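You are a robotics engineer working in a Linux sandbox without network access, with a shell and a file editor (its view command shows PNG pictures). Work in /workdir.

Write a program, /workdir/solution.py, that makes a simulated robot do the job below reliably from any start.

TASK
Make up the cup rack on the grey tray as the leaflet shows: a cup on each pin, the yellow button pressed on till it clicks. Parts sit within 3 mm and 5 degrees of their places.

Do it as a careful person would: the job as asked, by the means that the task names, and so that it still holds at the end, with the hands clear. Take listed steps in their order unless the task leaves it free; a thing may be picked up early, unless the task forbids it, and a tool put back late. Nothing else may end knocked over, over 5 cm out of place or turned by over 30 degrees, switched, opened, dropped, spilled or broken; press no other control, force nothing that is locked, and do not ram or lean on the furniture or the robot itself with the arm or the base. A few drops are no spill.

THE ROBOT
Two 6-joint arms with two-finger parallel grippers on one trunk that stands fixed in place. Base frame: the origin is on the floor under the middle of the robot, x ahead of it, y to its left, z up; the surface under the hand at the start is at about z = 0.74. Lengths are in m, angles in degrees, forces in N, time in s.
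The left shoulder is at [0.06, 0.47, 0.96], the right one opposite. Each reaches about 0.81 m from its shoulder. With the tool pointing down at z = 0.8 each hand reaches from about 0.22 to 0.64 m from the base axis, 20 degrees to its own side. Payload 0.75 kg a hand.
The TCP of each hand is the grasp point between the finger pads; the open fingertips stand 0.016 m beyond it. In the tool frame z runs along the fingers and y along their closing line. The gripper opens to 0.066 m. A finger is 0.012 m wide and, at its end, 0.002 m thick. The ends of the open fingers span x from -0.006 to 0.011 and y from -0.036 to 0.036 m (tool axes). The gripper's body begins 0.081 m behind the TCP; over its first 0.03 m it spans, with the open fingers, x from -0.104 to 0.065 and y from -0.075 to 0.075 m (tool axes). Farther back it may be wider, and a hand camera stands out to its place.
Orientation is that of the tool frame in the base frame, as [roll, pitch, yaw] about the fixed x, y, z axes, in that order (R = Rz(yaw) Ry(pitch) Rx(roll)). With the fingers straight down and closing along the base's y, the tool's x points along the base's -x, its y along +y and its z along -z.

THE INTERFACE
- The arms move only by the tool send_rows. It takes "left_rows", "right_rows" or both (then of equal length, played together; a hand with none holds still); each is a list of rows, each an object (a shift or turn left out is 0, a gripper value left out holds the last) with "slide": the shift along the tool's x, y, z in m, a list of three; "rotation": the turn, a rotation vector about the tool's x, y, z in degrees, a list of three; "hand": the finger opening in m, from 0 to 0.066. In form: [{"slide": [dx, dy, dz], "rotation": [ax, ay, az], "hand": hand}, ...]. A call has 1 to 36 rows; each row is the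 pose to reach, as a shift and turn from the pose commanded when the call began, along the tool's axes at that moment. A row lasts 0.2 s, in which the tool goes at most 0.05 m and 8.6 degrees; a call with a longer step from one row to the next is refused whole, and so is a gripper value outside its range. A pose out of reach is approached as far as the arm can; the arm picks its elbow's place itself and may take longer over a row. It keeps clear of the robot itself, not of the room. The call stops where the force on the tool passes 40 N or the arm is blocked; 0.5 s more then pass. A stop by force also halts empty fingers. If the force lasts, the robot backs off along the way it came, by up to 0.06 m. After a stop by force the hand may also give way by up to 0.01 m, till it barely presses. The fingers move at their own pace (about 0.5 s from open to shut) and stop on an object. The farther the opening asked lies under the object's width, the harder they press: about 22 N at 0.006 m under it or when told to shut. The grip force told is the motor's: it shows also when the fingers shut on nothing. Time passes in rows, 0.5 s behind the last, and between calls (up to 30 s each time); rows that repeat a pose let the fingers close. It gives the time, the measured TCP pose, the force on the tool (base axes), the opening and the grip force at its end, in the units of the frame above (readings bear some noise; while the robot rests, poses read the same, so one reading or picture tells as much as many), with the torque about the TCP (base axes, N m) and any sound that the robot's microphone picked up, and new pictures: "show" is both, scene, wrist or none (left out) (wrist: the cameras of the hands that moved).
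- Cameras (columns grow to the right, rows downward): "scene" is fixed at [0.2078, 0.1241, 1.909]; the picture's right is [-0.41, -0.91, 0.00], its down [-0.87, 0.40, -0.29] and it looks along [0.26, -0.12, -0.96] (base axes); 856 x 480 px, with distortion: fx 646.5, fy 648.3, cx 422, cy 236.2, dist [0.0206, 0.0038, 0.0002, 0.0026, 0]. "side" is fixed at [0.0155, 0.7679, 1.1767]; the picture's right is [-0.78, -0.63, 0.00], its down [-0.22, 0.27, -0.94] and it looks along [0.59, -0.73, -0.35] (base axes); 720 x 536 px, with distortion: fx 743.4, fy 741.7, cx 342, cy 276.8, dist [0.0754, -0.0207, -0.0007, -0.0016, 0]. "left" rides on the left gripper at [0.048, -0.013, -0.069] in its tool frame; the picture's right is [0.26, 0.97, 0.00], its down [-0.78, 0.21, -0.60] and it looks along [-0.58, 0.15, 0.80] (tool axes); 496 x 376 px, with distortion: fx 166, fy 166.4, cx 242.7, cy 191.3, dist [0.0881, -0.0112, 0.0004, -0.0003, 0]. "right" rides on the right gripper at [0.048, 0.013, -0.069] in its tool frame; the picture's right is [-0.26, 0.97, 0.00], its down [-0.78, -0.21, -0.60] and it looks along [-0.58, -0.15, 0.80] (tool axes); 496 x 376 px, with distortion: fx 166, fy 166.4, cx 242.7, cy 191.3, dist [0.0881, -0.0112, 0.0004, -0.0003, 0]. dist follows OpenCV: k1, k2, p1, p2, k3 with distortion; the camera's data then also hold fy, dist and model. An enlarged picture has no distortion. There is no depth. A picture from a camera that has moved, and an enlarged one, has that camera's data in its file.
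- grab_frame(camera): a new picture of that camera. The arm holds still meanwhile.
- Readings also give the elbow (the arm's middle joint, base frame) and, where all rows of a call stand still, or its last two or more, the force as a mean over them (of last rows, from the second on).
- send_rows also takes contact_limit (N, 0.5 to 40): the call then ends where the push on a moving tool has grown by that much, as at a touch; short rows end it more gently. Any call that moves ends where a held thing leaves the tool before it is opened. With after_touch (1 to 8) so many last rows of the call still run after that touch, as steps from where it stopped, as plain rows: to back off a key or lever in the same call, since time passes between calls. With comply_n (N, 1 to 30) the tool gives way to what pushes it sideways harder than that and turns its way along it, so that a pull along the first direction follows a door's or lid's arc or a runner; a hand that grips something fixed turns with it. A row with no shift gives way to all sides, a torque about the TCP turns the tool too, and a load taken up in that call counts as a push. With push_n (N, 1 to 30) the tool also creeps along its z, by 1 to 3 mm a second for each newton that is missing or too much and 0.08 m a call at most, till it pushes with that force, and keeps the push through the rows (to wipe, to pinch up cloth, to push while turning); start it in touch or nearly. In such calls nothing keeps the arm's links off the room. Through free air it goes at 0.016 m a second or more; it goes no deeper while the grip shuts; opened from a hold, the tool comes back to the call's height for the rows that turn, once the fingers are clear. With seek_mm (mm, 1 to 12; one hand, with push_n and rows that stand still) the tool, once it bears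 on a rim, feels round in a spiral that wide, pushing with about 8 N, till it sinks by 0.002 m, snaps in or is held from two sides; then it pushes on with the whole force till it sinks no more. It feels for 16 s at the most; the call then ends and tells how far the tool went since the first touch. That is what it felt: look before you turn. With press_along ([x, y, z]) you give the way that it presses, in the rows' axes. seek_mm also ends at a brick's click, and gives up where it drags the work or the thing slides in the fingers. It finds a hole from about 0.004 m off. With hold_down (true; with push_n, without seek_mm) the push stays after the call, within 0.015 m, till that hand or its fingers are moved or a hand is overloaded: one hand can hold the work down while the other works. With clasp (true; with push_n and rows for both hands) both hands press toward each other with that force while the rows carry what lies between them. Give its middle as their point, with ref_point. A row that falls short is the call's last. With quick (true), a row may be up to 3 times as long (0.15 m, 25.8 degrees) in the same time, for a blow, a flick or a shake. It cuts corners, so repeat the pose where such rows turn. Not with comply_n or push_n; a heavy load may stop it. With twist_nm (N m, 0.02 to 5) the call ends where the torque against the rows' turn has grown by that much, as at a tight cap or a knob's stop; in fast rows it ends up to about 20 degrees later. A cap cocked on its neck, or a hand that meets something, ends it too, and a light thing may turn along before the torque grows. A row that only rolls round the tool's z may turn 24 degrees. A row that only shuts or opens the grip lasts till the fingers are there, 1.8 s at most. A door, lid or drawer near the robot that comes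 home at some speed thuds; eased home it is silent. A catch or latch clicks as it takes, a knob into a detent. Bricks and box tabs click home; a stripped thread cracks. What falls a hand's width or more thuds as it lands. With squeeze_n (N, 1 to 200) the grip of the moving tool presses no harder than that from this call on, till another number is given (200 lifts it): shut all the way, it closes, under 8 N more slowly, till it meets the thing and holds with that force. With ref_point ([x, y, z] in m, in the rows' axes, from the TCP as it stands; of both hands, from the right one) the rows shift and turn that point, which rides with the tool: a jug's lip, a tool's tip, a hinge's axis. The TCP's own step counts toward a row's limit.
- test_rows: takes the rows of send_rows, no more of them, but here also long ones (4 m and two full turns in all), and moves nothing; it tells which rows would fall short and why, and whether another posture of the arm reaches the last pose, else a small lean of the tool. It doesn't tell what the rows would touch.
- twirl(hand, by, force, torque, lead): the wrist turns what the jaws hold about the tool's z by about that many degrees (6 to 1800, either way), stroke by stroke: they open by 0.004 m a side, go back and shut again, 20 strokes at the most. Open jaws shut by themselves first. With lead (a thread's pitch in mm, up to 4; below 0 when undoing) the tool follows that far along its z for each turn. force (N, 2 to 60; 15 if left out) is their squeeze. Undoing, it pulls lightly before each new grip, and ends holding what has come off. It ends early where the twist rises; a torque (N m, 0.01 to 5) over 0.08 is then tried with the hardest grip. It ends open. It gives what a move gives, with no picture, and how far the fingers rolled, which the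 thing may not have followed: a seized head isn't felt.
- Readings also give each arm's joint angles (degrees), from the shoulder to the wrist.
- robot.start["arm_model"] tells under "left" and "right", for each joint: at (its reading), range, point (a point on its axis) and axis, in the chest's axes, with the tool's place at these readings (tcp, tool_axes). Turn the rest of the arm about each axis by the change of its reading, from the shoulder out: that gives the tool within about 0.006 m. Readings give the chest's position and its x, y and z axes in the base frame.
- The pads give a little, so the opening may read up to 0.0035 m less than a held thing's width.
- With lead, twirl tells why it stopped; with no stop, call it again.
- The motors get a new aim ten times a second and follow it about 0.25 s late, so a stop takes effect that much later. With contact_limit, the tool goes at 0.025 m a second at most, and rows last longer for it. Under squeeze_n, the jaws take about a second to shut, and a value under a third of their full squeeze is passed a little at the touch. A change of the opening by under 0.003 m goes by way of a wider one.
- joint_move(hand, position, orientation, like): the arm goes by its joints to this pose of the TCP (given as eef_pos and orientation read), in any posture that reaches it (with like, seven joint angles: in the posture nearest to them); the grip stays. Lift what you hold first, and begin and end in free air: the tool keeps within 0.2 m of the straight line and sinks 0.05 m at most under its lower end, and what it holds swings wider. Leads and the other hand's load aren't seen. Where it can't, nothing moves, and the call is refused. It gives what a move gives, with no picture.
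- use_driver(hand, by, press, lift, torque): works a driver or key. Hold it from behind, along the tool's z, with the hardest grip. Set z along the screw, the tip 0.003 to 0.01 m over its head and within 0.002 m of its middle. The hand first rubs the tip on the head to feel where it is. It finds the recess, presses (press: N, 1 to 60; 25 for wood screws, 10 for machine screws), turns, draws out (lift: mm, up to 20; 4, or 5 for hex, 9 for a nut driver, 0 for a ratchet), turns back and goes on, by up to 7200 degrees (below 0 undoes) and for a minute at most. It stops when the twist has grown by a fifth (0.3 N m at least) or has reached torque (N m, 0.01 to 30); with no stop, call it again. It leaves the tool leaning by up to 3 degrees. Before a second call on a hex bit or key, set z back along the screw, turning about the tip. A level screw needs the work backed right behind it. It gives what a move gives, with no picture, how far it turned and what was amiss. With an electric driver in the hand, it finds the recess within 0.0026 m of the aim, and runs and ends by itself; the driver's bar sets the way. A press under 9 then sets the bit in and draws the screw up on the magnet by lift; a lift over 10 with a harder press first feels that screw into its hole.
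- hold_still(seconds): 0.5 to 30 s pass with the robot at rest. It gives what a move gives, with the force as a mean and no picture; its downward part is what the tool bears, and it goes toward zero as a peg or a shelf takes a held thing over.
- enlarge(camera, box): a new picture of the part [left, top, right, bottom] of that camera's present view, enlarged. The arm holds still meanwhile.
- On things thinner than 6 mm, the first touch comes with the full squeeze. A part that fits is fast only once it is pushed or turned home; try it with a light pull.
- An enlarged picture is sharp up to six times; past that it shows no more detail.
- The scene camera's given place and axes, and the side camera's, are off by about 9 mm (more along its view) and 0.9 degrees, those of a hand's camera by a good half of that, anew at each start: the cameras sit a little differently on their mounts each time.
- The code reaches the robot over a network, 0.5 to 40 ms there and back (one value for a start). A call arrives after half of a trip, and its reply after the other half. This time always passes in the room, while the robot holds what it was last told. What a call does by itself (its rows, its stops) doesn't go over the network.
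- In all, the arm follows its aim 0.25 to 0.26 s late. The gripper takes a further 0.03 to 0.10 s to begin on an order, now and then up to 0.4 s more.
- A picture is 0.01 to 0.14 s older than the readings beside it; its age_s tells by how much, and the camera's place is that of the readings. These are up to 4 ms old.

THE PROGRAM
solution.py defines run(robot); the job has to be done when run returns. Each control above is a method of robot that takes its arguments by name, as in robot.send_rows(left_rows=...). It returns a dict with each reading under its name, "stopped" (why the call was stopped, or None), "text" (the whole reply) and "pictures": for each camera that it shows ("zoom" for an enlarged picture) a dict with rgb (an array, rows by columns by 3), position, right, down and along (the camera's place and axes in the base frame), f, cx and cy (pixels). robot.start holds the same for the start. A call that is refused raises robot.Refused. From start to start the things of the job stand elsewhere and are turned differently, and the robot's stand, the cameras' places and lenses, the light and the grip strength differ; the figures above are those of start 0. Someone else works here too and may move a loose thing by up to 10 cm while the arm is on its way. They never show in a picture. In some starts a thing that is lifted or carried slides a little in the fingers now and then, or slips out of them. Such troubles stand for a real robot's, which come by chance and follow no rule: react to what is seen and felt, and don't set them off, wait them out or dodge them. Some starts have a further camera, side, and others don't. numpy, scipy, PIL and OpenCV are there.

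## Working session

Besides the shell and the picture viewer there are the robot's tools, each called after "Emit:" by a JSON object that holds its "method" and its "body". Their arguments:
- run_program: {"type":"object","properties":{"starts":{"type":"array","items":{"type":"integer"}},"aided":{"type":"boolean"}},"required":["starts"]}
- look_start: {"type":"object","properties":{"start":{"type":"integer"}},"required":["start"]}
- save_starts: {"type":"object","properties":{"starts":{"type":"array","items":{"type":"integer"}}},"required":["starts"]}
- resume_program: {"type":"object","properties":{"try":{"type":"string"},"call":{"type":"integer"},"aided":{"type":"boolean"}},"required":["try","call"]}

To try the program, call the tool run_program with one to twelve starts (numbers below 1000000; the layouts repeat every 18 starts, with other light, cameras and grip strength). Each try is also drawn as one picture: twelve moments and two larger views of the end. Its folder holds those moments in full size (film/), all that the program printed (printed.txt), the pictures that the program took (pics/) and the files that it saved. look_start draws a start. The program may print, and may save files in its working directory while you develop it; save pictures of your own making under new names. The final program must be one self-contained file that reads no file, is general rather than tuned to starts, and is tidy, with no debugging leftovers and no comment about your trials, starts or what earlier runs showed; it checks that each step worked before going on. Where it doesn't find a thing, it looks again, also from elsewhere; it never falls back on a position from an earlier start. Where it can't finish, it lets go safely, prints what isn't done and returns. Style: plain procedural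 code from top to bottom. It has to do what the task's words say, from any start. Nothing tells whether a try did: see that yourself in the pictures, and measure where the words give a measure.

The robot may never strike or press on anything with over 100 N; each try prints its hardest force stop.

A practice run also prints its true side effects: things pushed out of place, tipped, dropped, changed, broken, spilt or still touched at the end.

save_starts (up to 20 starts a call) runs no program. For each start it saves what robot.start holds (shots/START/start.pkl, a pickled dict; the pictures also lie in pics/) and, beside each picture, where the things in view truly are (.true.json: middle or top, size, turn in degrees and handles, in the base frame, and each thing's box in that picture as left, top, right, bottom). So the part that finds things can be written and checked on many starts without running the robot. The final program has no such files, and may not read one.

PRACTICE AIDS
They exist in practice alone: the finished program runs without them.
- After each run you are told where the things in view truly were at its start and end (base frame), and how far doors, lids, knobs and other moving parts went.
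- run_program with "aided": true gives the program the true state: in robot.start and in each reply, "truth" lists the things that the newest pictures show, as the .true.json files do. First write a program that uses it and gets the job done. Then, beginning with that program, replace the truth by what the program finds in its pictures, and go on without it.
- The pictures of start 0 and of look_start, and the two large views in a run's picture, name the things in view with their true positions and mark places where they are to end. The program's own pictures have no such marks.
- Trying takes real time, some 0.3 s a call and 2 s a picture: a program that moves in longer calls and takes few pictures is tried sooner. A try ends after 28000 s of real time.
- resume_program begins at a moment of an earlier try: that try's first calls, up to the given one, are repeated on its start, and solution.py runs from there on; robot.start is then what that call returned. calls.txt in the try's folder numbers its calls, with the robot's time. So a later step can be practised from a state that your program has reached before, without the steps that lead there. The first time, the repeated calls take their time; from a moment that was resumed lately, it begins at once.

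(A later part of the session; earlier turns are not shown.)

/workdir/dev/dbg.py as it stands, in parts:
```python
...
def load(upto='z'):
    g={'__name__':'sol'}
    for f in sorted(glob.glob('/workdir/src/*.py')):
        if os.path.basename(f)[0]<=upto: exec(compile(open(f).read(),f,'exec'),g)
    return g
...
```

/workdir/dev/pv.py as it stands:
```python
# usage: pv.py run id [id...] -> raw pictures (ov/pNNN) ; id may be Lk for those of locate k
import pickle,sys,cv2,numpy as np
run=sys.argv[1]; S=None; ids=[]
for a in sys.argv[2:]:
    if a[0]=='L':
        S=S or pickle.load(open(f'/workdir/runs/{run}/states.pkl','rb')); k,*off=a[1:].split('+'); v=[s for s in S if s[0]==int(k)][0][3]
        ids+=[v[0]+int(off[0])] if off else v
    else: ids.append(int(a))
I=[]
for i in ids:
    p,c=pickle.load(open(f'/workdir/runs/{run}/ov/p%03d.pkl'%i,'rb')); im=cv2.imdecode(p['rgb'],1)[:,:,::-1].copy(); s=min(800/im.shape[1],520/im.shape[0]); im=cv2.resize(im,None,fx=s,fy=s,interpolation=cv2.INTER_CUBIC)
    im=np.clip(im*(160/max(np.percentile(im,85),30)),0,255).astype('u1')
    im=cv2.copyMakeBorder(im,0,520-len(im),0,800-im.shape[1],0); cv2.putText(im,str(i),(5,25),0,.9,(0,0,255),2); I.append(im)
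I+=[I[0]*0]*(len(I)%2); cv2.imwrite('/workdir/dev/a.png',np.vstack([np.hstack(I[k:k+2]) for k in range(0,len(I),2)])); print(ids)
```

View /workdir/dev/a.png

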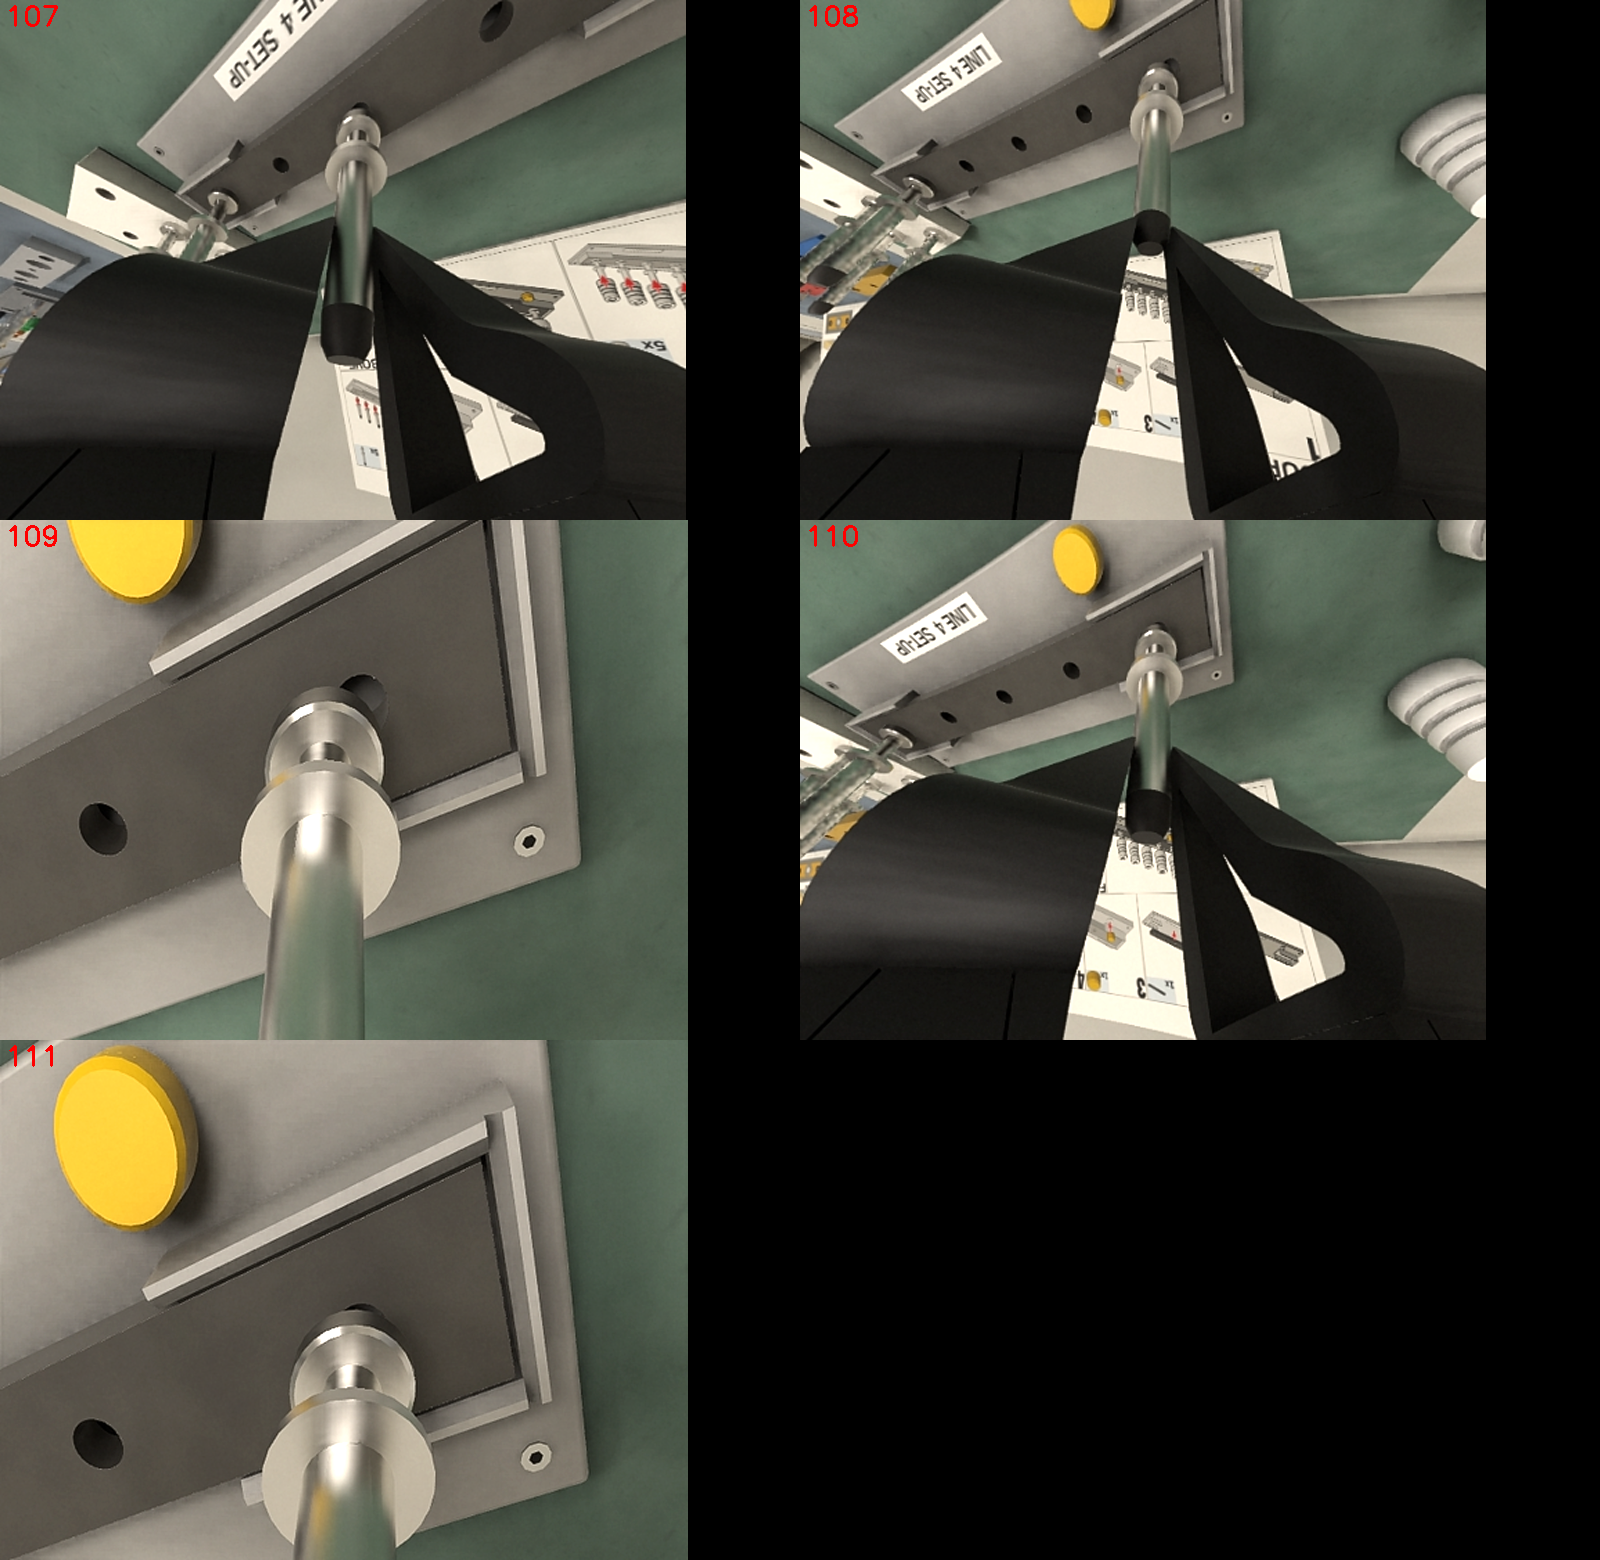

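```bash
cd /workdir && python3 dev/pv.py 026_start35 L47+1 L51+1 L74+1 L140+1 && python3 - <<'E'
import cv2,numpy as np
a=cv2.imread('/workdir/dev/a.png'); cv2.imwrite('/workdir/dev/a.png',np.hstack([a[y:y+450,x+200:x+560] for y in (0,520) for x in (0,800)]))
E
```

```text
[61, 69, 119, 240]
```

View /workdir/dev/a.png

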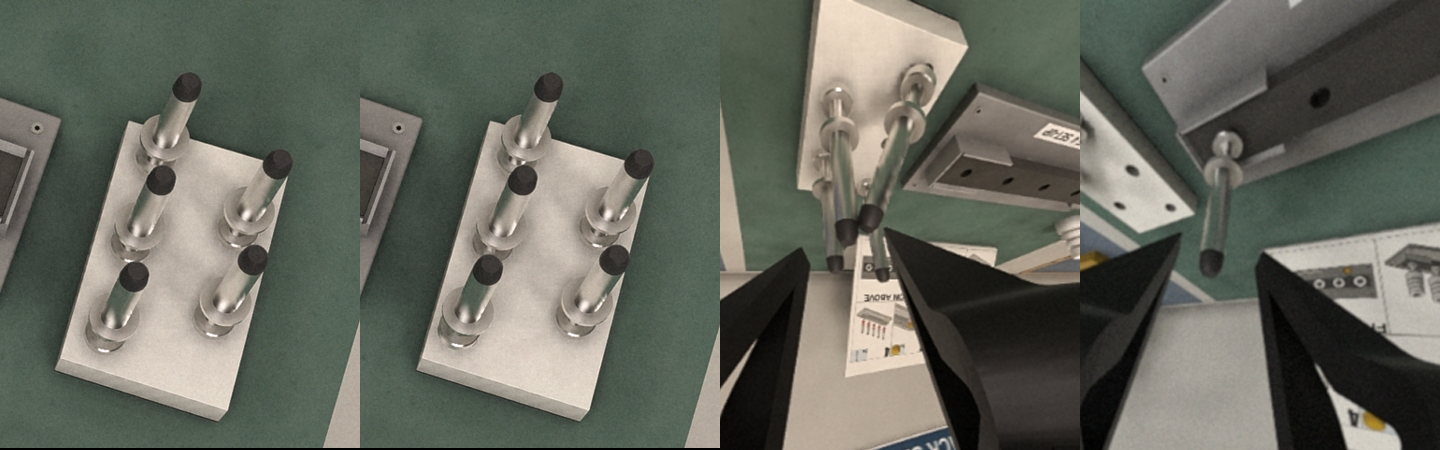

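```bash
cd /workdir && grep -n -B6 -A10 "joint_move" dev/x1.py | cut -c1-220; grep -n -A3 "joint_move" runs/009_start4/trace.txt runs/009_start4/printed.txt 2>/dev/null | cut -c1-260 | head -30; python3 - <<'E'
import pickle
s=pickle.load(open('/workdir/shots/3/start.pkl','rb')); print({k:v for k,v in s.items() if k not in('pictures','arm_model','text','truth')})
E
```

```text
8-        go(robot,h,raised(G,.02),.02); go(robot,h,G,.01); sight(h,hand_views(robot,h)); say('at grip',_six(inverse(G)@where(h)))
9-        say('w',set_grip(robot,h,0)); attach('bar',h); P=BODIES['bar']['pose']
10-        go(robot,h,raised(G,.03),.01); v=hand_views(robot,h); held_fit(h,v,'bar'); sight(h,v); say('OFF',off,'bar',_six(inverse(B)@where('bar')),'slip',_six(inverse(P)@BODIES['bar']['pose']))
11-        take(robot.hold_still(seconds=4)); v=hand_views(robot,h); held_fit(h,v,'bar'); sight(h,v); say('later',off,'bar',_six(inverse(B)@where('bar')),'slip',_six(inverse(P)@BODIES['bar']['pose']))
12-        go(robot,h,raised(G,-.002),.01,free=False); set_grip(robot,h,OPEN); attach('bar',None,B); go(robot,h,raised(G,.07),.02)
13-    T=read_pose(h); say('aim',_six(inverse(T)@ARMS[h]['aim']))
14:    r=take(robot.joint_move(hand=h,position=READING[h+'_eef_pos'],orientation=READING[h+'_orientation'],like=READING[h+'_joint angles'])); say(r['text']); say('after jm',_six(inverse(T)@read_pose(h)))
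15-    ARMS[h]['aim']=T; ARMS[h]['way']*=0
16-    go(robot,h,raised(G,.25)); go(robot,h,raised(G,.1)); go(robot,h,raised(G,.25))
runs/009_start4/trace.txt:106:[28 c53 88s]     joint_move l {'hand': 'left', 'position': [0.277, 0.1673, 0.8344], 'orientation': [178.9, 16.2, 102.4], 'like': [51.1, 10.6, 0.0, 125.9, 12.7, 29.1, -36.7]} t77 [276.5 167.8 833. ] F [0.8, -0.4, 3.4] w65.7 0.1  {}
runs/009_start4/trace.txt-107-[28 c53 88s] time: 77.4
runs/009_start4/trace.txt-108-left_eef_pos: [0.2765, 0.1678, 0.833]
runs/009_start4/trace.txt-109-left_orientation: [179.0, 16.0, 102.5]
{'stopped': None, 'time': 0.0, 'left_eef_pos': [0.3509, 0.0283, 0.9536], 'left_orientation': [178.9, -0.7, 179.6], 'left_wrist_force': [-0.8, 1.2, -0.3], 'left_wrist_torque': [0.01, -0.01, -0.01], 'left_grip_width': 0.066, 'left_grip_force': 0.0, 'left_joint angles': [56.6, 38.6, 0.0, 52.2, 0.0, 90.6, 56.2], 'left_elbow': [0.1882, 0.275, 1.1569], 'right_eef_pos': [0.354, -0.2219, 1.0027], 'right_orientation': [-179.3, -0.8, -179.8], 'right_wrist_force': [-0.5, -0.3, 0.8], 'right_wrist_torque': [-0.06, 0.03, 0.03], 'right_grip_width': 0.066, 'right_grip_force': 0.0, 'right_joint angles': [40.1, 6.3, 0.0, 93.1, 0.1, 81.7, 39.9], 'right_elbow': [0.131, -0.4102, 1.2521], 'chest position': [-0.0001, 0.0001, 0.96], 'chest axes': [[1.0, 0.0004, 0.0], [-0.0004, 1.0, 0.0], [0.0, 0.0, 1.0]]}
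```

```bash
cd /workdir && sed -n 100,135p runs/009_start4/trace.txt | cut -c1-220; python3 - <<'E'
import sys; sys.path.insert(0,'/workdir/dev')
from dbg import *
g=load('z')
# offset between aim and reading at the park pose, through each run
for run in ('026_start36','026_start35','026_start44'):
    B,A,F=pickle.load(open(f'/workdir/runs/{run}/end.pkl','rb'))
    print(run)
    for f in F:
        if f[0]=='left' and f[3][0]>70: print(' ',(f[3]-f[4]).round(1),f[5].astype(int),end=';')
    print()
E
```

```text
[28 c50 84s]     send_rows l {'n': 7} t72 [275.4 169.4 760.6] F [-2.5, 4.3, 10.2] w39.7 32.6  {"left joints allow a turn about the tool's z of": [110.0, -220.0]} 
[28 c50 84s] go err [-0.4  0.4  1.3] [ 0.1 -0.   0.3] q [-51.   22.8 127.4 -22.   16.9  47.1] lag [ 0.4  2.   0.6 -0.2  3.1  0.3]
[28 c51 85s]     send_rows l {'n': 2} t75 [275.  169.3 760.7] F [-0.6, 0.5, 0.2] w65.7 0.0  {'left_mean force': [-1.17, -1.0, 0.09], 'right_mean force': [-0.16, -0.14, 0.17], "left joints allow a turn about the tool's z 
[28 c52 86s]     send_rows l {'n': 7} t77 [277.  167.3 834.4] F [1.1, 0.6, -6.7] w65.7 0.0  {"left joints allow a turn about the tool's z of": [140.0, -210.0]} 
[28 c52 86s] go err [ 1.4 -1.2  3. ] [-0.4 -0.7  0.2] q [-51.1  10.6 126.  -12.8  29.   36.8] lag [ 0.4 -1.5  1.6 -0.8 -0.3  1.6]
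[28 c52 86s] aim [-4.9  0.2 -3.7 -0.2 -0.5  0.1]
[28 c53 88s]     joint_move l {'hand': 'left', 'position': [0.277, 0.1673, 0.8344], 'orientation': [178.9, 16.2, 102.4], 'like': [51.1, 10.6, 0.0, 125.9, 12.7, 29.1, -36.7]} t77 [276.5 167.8 833. ] F [0.8, -0.4, 3.4] w65
[28 c53 88s] time: 77.4
left_eef_pos: [0.2765, 0.1678, 0.833]
left_orientation: [179.0, 16.0, 102.5]
left_wrist_force: [0.8, -0.4, 3.4]
left_wrist_torque: [-0.07, -0.02, 0.0]
left_grip_width: 0.0657
left_grip_force: 0.1
left_joint angles: [51.1, 10.8, 0.0, 125.9, 12.7, 29.1, -36.7]
left_elbow: [0.132, 0.3809, 1.243]
right_eef_pos: [0.2973, -0.7432, 1.0312]
right_orientation: [179.0, -1.2, 180.0]
right_wrist_force: [-0.8, 0.5, 0.2]
right_wrist_torque: [0.03, 0.0, 0.03]
right_grip_width: 0.066
right_grip_force: 0.1
right_joint angles: [-48.9, 1.8, 0.0, 93.5, -0.3, 86.4, -48.9]
right_elbow: [0.105, -0.5222, 1.2581]
chest position: [-0.0002, 0.0001, 0.9599]
chest axes: [[1.0, 0.0, 0.0], [0.0, 1.0, 0.0], [0.0, 0.0, 1.0]]
[28 c53 88s] after jm [ 1.  -0.4  1.2  0.1  0.2 -0.1]
[28 c54 89s]     send_rows l {'n': 7} t79 [ 273.6  172.5 1002.9] F [-0.2, 0.0, -5.8] w65.7 0.1  {"left joints allow a turn about the tool's z of": [140.0, -200.0]} 
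[28 c54 89s] go err [-2.3  4.5 -8.3] [0.5 1.5 0.1] q [-51.1  -5.8 108.8  -6.5  64.3  28.2] lag [0.4 0.6 9.  1.4 0.9 2.2]
[28 c55 90s]     send_rows l {'n': 7} t81 [278.8 165.2 859.7] F [1.2, -0.8, 4.6] w65.7 0.0  {"left joints allow a turn about the tool's z of": [140.0, -210.0]} 
[28 c55 90s] go err [ 3.3 -3.1 -1.6] [ 0.   0.4 -0.5] q [-51.1   7.8 123.1 -10.4  35.7  33.5] lag [ 0.5  8.   0.6  4.1  4.4 -3.2]
[28 c56 91s]     send_rows l {'n': 7} t83 [ 272.9  169.4 1010.1] F [0.5, -0.9, -5.7] w65.7 0.1  {"left joints allow a turn about the tool's z of": [140.0, -200.0]} 
[28 c56 91s] go err [-3.   1.4 -1.2] [ 0.5 -0.1  0.3] q [-51.1  -6.5 108.5  -7.3  64.   28.6] lag [0.6 5.1 5.5 0.4 3.6 0.7]
026_start36
  [ 0.9  1.5  0.5 -1.3  0.1  0.8] [ 1 -1  1 -1 -1  1];  [ 0.5  0.9  1.2 -1.1 -0.3  0.8] [ 1 -1  1 -1  1  1];  [ 0.5  1.2  1.5 -1.3 -0.5  0.6] [ 1 -1  1 -1  1  1];  [ 0.2  1.5  0.4 -1.2  0.3  0.6] [ 1 -1  1  1  1 -1];  [ 0.3  1.5  0.4 -0.9  0.2  0.6] [ 1 -1  1  1  1 -1];  [ 0.4  1.   0.8 -1.1  0.1  0.4] [ 1 -1  1 -1  1  1];  [ 5.   4.6  3.4 -7.7 -1.6  5.9] [ 1 -1  1  1  1  1];  [ 7.2  3.7  4.2 -8.9 -1.8  6.6] [-1 -1 -1  1  1 -1];  [ 4.3  3.6  4.1 -7.5 -1.1  5.3] [ 1  1 -1 -1 -1  1];  [ 7.2  3.6  4.3 -9.  -1.8  6.5] [-1 -1 -1  1  1 -1];  [ 4.3  3.7  4.2 -7.4 -2.   5.3] [ 1  1 -1 -1 -1  1];  [ 0.6  2.8 -2.5 -4.2  0.6  1.9] [ 1 -1 -1 -1 -1  1];  [ 0.   1.8 -1.5 -4.3  0.5  1.5] [ 1  1 -1 -1 -1  1];  [-0.1  2.7 -1.6 -3.9  0.1  1.2] [ 1 -1 -1 -1  1  1];  [-0.   2.3 -1.9 -4.1  0.1  2.1] [ 1  1 -1  1  1 -1];  [ 0.   2.2 -1.3 -4.2 -0.4  1.4] [ 1  1 -1 -1  1  1];  [ 0.2  2.6 -1.9 -3.9  0.2  1.4] [ 1 -1 -1 -1  1  1];  [-0.1  1.8 -1.4 -4.1 -0.1  1.8] [ 1  1 -1  1  1 -1];  [-0.1  2.1 -1.9 -4.   0.3  1.2] [ 1  1 -1 -1  1  1];  [-0.1  2.8 -2.  -4.  -0.1  1.7] [ 1 -1 -1 -1  1  1];  [-0.5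  2.1 -1.8 -3.9  0.3  1.5] [ 1  1 -1  1  1 -1];  [-0.1  2.  -1.5 -3.9  0.   1.2] [ 1  1 -1 -1  1  1];  [-0.1  2.6 -1.6 -3.8 -0.1  1.2] [ 1 -1 -1 -1  1  1];  [-0.2  1.9 -1.5 -4.  -0.   1.7] [ 1  1 -1  1  1 -1];  [-0.2  1.8 -1.4 -3.9  0.1  1.1] [ 1  1 -1 -1  1  1];  [-0.1  2.9 -1.6 -4.1 -0.1  1.3] [ 1 -1 -1 -1  1  1];  [-0.5  1.9 -1.6 -3.9  0.   1.3] [ 1  1 -1  1  1 -1];  [-0.3  2.  -1.6 -3.9  0.3  1. ] [ 1  1 -1 -1  1  1];  [ 0.1  2.9 -1.4 -4.  -0.2  1.5] [ 1 -1 -1 -1  1  1];  [-0.3  2.2 -1.5 -4.  -0.1  1.8] [ 1  1 -1  1  1 -1];  [-0.6  2.  -1.3 -3.8  0.1  0.8] [ 1  1 -1 -1  1  1];  [ 0.4  3.  -2.4 -4.1  0.5  1.8] [ 1 -1 -1 -1  1  1];  [-0.3  1.7 -1.7 -4.   0.4  1.5] [ 1  1 -1  1  1 -1];  [ 0.1  2.5 -1.6 -4.  -0.3  1.4] [ 1  1 -1 -1  1  1];  [ 0.2  2.5 -2.2 -4.   0.4  1.4] [ 1 -1 -1 -1  1  1];  [-0.6  2.7 -1.7 -3.8  0.1  1.2] [ 1 -1 -1 -1  1  1];  [-0.2  2.3 -1.9 -3.8  0.2  1.2] [ 1  1 -1 -1  1  1];  [ 0.   2.4 -1.4 -4.  -0.   1.3] [ 1 -1 -1 -1  1  1];  [-0.2  2.  -1.8 -3.9  0.4  1.5] [ 1  1 -1  1  1 -1];  [-0.   2.3 -2.  -3.7  0.3  1.2] [ 1  1 -1 -1  1  1];  [ 0.2  2.8 -2.2 -4.1  0.3  1.5] [ 1 -1 -1 -1  1  1];  [-0.1  1.8 -1.7 -4.   0.3  1.9] [ 1  1 -1  1  1 -1];  [-0.1  2.  -1.8 -4.1  0.4  1.3] [ 1  1 -1 -1  1  1];
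026_start35
  [ 0.8  1.2  0.9 -1.4 -0.3  1. ] [ 1 -1  1 -1 -1  1];  [ 0.8  1.4  0.9 -1.3 -0.4  0.7] [ 1 -1  1 -1  1  1];  [ 0.6  1.4  0.9 -1.2 -0.4  0.6] [ 1 -1  1 -1  1  1];  [ 0.6  1.4  0.8 -1.2 -0.3  0.7] [ 1 -1  1 -1  1  1];  [ 0.7  1.3  0.9 -1.3 -0.3  1. ] [ 1 -1  1  1  1 -1];  [ 0.8  1.3  1.5 -1.3 -0.2  0.8] [ 1 -1 -1 -1  1  1];  [-0.8  0.5 -0.7  0.3  0.9 -0.6] [ 1 -1  1 -1  1  1];  [-0.5  0.7 -0.4  0.2  1.2 -0.6] [ 1 -1 -1 -1  1  1];  [-0.5 -0.1 -0.1  0.3  1.  -0.2] [ 1 -1 -1  1  1 -1];  [-0.2  0.7 -0.   0.1  1.  -0.3] [ 1 -1 -1 -1  1  1];  [-0.5  0.6 -0.8  0.3  1.1 -0.3] [ 1 -1  1  1 -1 -1];  [-0.5  0.7 -0.   0.1  0.9 -0.4] [ 1 -1 -1 -1  1  1];  [-0.8  0.2  0.1  0.3  1.1 -0.2] [ 1 -1 -1  1  1 -1];  [-0.8  0.7 -0.3  0.3  1.3 -0.6] [ 1 -1 -1 -1  1  1];  [-0.7  0.9 -0.4  0.2  1.3 -0.5] [ 1 -1 -1 -1  1  1];  [-0.5 -0.1  0.1  0.3  0.8 -0.1] [ 1 -1 -1  1  1 -1];  [-0.7  0.7 -0.3  0.2  1.2 -0.5] [ 1 -1 -1 -1  1  1];  [-0.8  0.8 -0.3  0.4  1.2 -0.8] [ 1 -1 -1 -1  1  1];  [-0.3 -0.1 -0.3  0.3  1.4 -0.2] [ 1 -1 -1  1  1 -1];  [-0.5  0.6 -0.1  0.1  1.1 -0.5] [ 1 -1 -1 -1  1  1];  [-0.5  0.8 -0.3  0.4  1.1 -0.5] [ 1 -1 -1 -1  1  1];  [-0.5  0.8 -0.2  0.2  1.3 -0.4] [ 1 -1 -1 -1  1  1];  [-0.4 -0.  -0.3  0.3  1.3 -0.2] [ 1 -1 -1  1  1 -1];  [-0.6  0.8 -0.3  0.2  1.3 -0.6] [ 1 -1 -1 -1  1  1];  [-0.4  0.8 -0.1 -0.   1.  -0.3] [ 1 -1 -1 -1  1  1];  [-0.3 -0.2  0.1  0.3  1.  -0.2] [ 1 -1 -1  1  1 -1];  [-0.3  0.6 -0.1  0.2  1.1 -0.2] [ 1 -1 -1 -1  1  1];  [-0.6  0.5 -0.7  0.4  0.8 -0.6] [ 1 -1  1 -1  1  1];  [-0.3  0.6  0.   0.1  1.  -0.2] [ 1 -1 -1 -1  1  1];  [-0.4 -0.1 -0.   0.3  0.8 -0. ] [ 1 -1 -1  1  1 -1];  [-0.3  0.6 -0.3  0.2  1.4 -0.3] [ 1 -1 -1 -1  1  1];  [-0.3  0.6  0.   0.1  1.  -0.4] [ 1 -1 -1 -1  1  1];  [-0.4 -0.2  0.   0.1  1.  -0.1] [ 1 -1 -1  1  1 -1];  [-0.5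  0.6 -0.1  0.2  1.1 -0.5] [ 1 -1 -1 -1  1  1];  [-0.7  0.5 -0.1  0.3  1.2 -0.5] [ 1 -1 -1 -1  1  1];  [-0.2 -0.2  0.1  0.2  1.   0. ] [ 1 -1 -1  1  1 -1];  [-0.3  0.7 -0.   0.   1.  -0.3] [ 1 -1 -1 -1  1  1];  [-0.5  0.6 -0.2  0.3  1.2 -0.4] [ 1 -1 -1 -1  1  1];  [-0.6 -0.  -0.2  0.1  1.2 -0.1] [ 1 -1 -1  1  1 -1];  [-0.5  0.6 -0.   0.3  1.  -0.5] [ 1 -1 -1 -1  1  1];  [-0.3  0.7  0.   0.1  0.9 -0.6] [ 1 -1 -1 -1  1  1];  [-0.7 -0.2  0.2  0.5  0.9 -0.4] [ 1 -1 -1  1  1 -1];  [-0.4  0.8 -0.3  0.2  1.3 -0.3] [ 1 -1 -1 -1  1  1];  [-0.4  0.7 -0.1  0.3  1.1 -0.4] [ 1 -1 -1 -1  1  1];  [-0.4 -0.1 -0.   0.2  1.2  0. ] [ 1 -1 -1  1  1 -1];  [-0.5  0.7 -0.3  0.3  1.4 -0.3] [ 1 -1 -1 -1  1  1];  [-0.8  0.7 -0.1  0.4  1.2 -0.7] [ 1 -1 -1 -1  1  1];  [-0.9 -0.4  0.2  0.5  0.8 -0.6] [ 1  1 -1  1  1 -1];  [-0.7  0.6 -0.1  0.2  1.2 -0.6] [ 1 -1 -1 -1  1  1];  [-0.7  0.7 -0.1  0.4  1.  -0.5] [ 1 -1 -1 -1  1  1];  [-0.7 -0.3  0.1  0.5  0.9 -0.3] [ 1 -1 -1  1  1 -1];  [-0.4  0.6 -0.1  0.2  1.  -0.5] [ 1 -1 -1 -1  1  1];
026_start44
  [ 0.2  1.4  0.8 -1.3 -0.3  0.6] [ 1 -1  1 -1 -1  1];  [ 0.1  1.8  0.2 -1.1 -0.1  0.3] [ 1 -1 -1 -1  1  1];  [ 0.4  1.4  0.7 -1.2  0.   1.1] [ 1 -1  1  1  1 -1];  [ 0.3  1.7  0.5 -1.2 -0.   1. ] [ 1 -1  1  1  1 -1];  [ 0.1  1.4  0.9 -0.9 -0.2  0.1] [ 1 -1  1 -1 -1  1];  [ 0.6  1.6  0.5 -1.2  0.2  0.8] [ 1 -1  1 -1  1  1];  [ 0.1  0.9  1.5 -0.9  0.1  0.3] [ 1  1 -1 -1 -1  1];  [ 0.3  0.6  1.7 -1.   0.1  0.4] [ 1  1 -1 -1 -1  1];  [ 0.1  0.7  1.4 -0.8  0.2  0.3] [ 1  1 -1 -1 -1  1];  [ 0.3  0.7  1.7 -1.   0.1  0.4] [ 1  1 -1 -1 -1  1];  [ 0.3  1.6  1.2 -1.1 -0.   0.6] [ 1 -1 -1 -1  1  1];  [-0.1  0.9  1.5 -0.9 -0.2  0.6] [ 1  1 -1  1  1 -1];  [ 0.2  1.6  1.4 -1.1 -0.1  0.2] [ 1 -1 -1 -1  1  1];  [-0.   1.9  0.7 -0.9  0.2  0.3] [ 1 -1 -1 -1  1  1];  [ 0.3  0.7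  1.7 -1.3 -0.4  1.2] [ 1  1 -1  1  1 -1];  [ 0.5  1.5  1.4 -1.2 -0.2  0.7] [ 1 -1 -1 -1  1  1];  [ 0.2  1.2  1.6 -1.1 -0.1  0.4] [ 1 -1 -1 -1  1  1];  [ 0.3  1.2  1.4 -1.1 -0.3  0.9] [ 1  1 -1  1  1 -1];  [ 0.3  1.3  1.7 -1.1 -0.1  0.5] [ 1 -1 -1 -1  1  1];  [ 0.3  1.6  1.3 -1.1 -0.1  0.4] [ 1 -1 -1 -1  1  1];  [ 0.2  0.7  1.5 -1.  -0.   0.7] [ 1  1 -1  1  1 -1];  [ 0.3  1.4  1.4 -1.1 -0.3  0.3] [ 1 -1 -1 -1  1  1];  [ 0.1  1.3  1.7 -1.2 -0.2  0.4] [ 1 -1 -1 -1  1  1];  [-0.1  0.8  1.6 -0.8 -0.1  0.6] [ 1  1 -1  1  1 -1];  [ 0.5  1.5  1.  -1.1  0.1  0.6] [ 1 -1 -1 -1  1  1];  [ 0.5  1.4  1.4 -1.2 -0.1  0.7] [ 1 -1 -1 -1  1  1];  [ 0.3  1.2  1.4 -1.2 -0.1  1.1] [ 1  1 -1  1  1 -1];  [ 0.5  1.   1.9 -1.1 -0.1  0.7] [ 1 -1 -1 -1  1  1];  [ 0.5  1.4  1.3 -1.2  0.1  0.7] [ 1 -1 -1 -1  1  1];  [ 0.5  0.8  1.7 -1.1 -0.3  1.1] [ 1  1 -1  1  1 -1];  [ 0.3  1.4  1.1 -1.   0.1  0.7] [ 1 -1 -1 -1  1  1];  [ 0.2  1.6  1.6 -1.1 -0.4  0.7] [ 1 -1 -1 -1  1  1];  [ 0.4  1.1  1.1 -1.2  0.1  0.9] [ 1  1 -1  1  1 -1];  [ 0.2  1.2  1.5 -0.8 -0.2  0.2] [ 1 -1 -1 -1  1  1];
```

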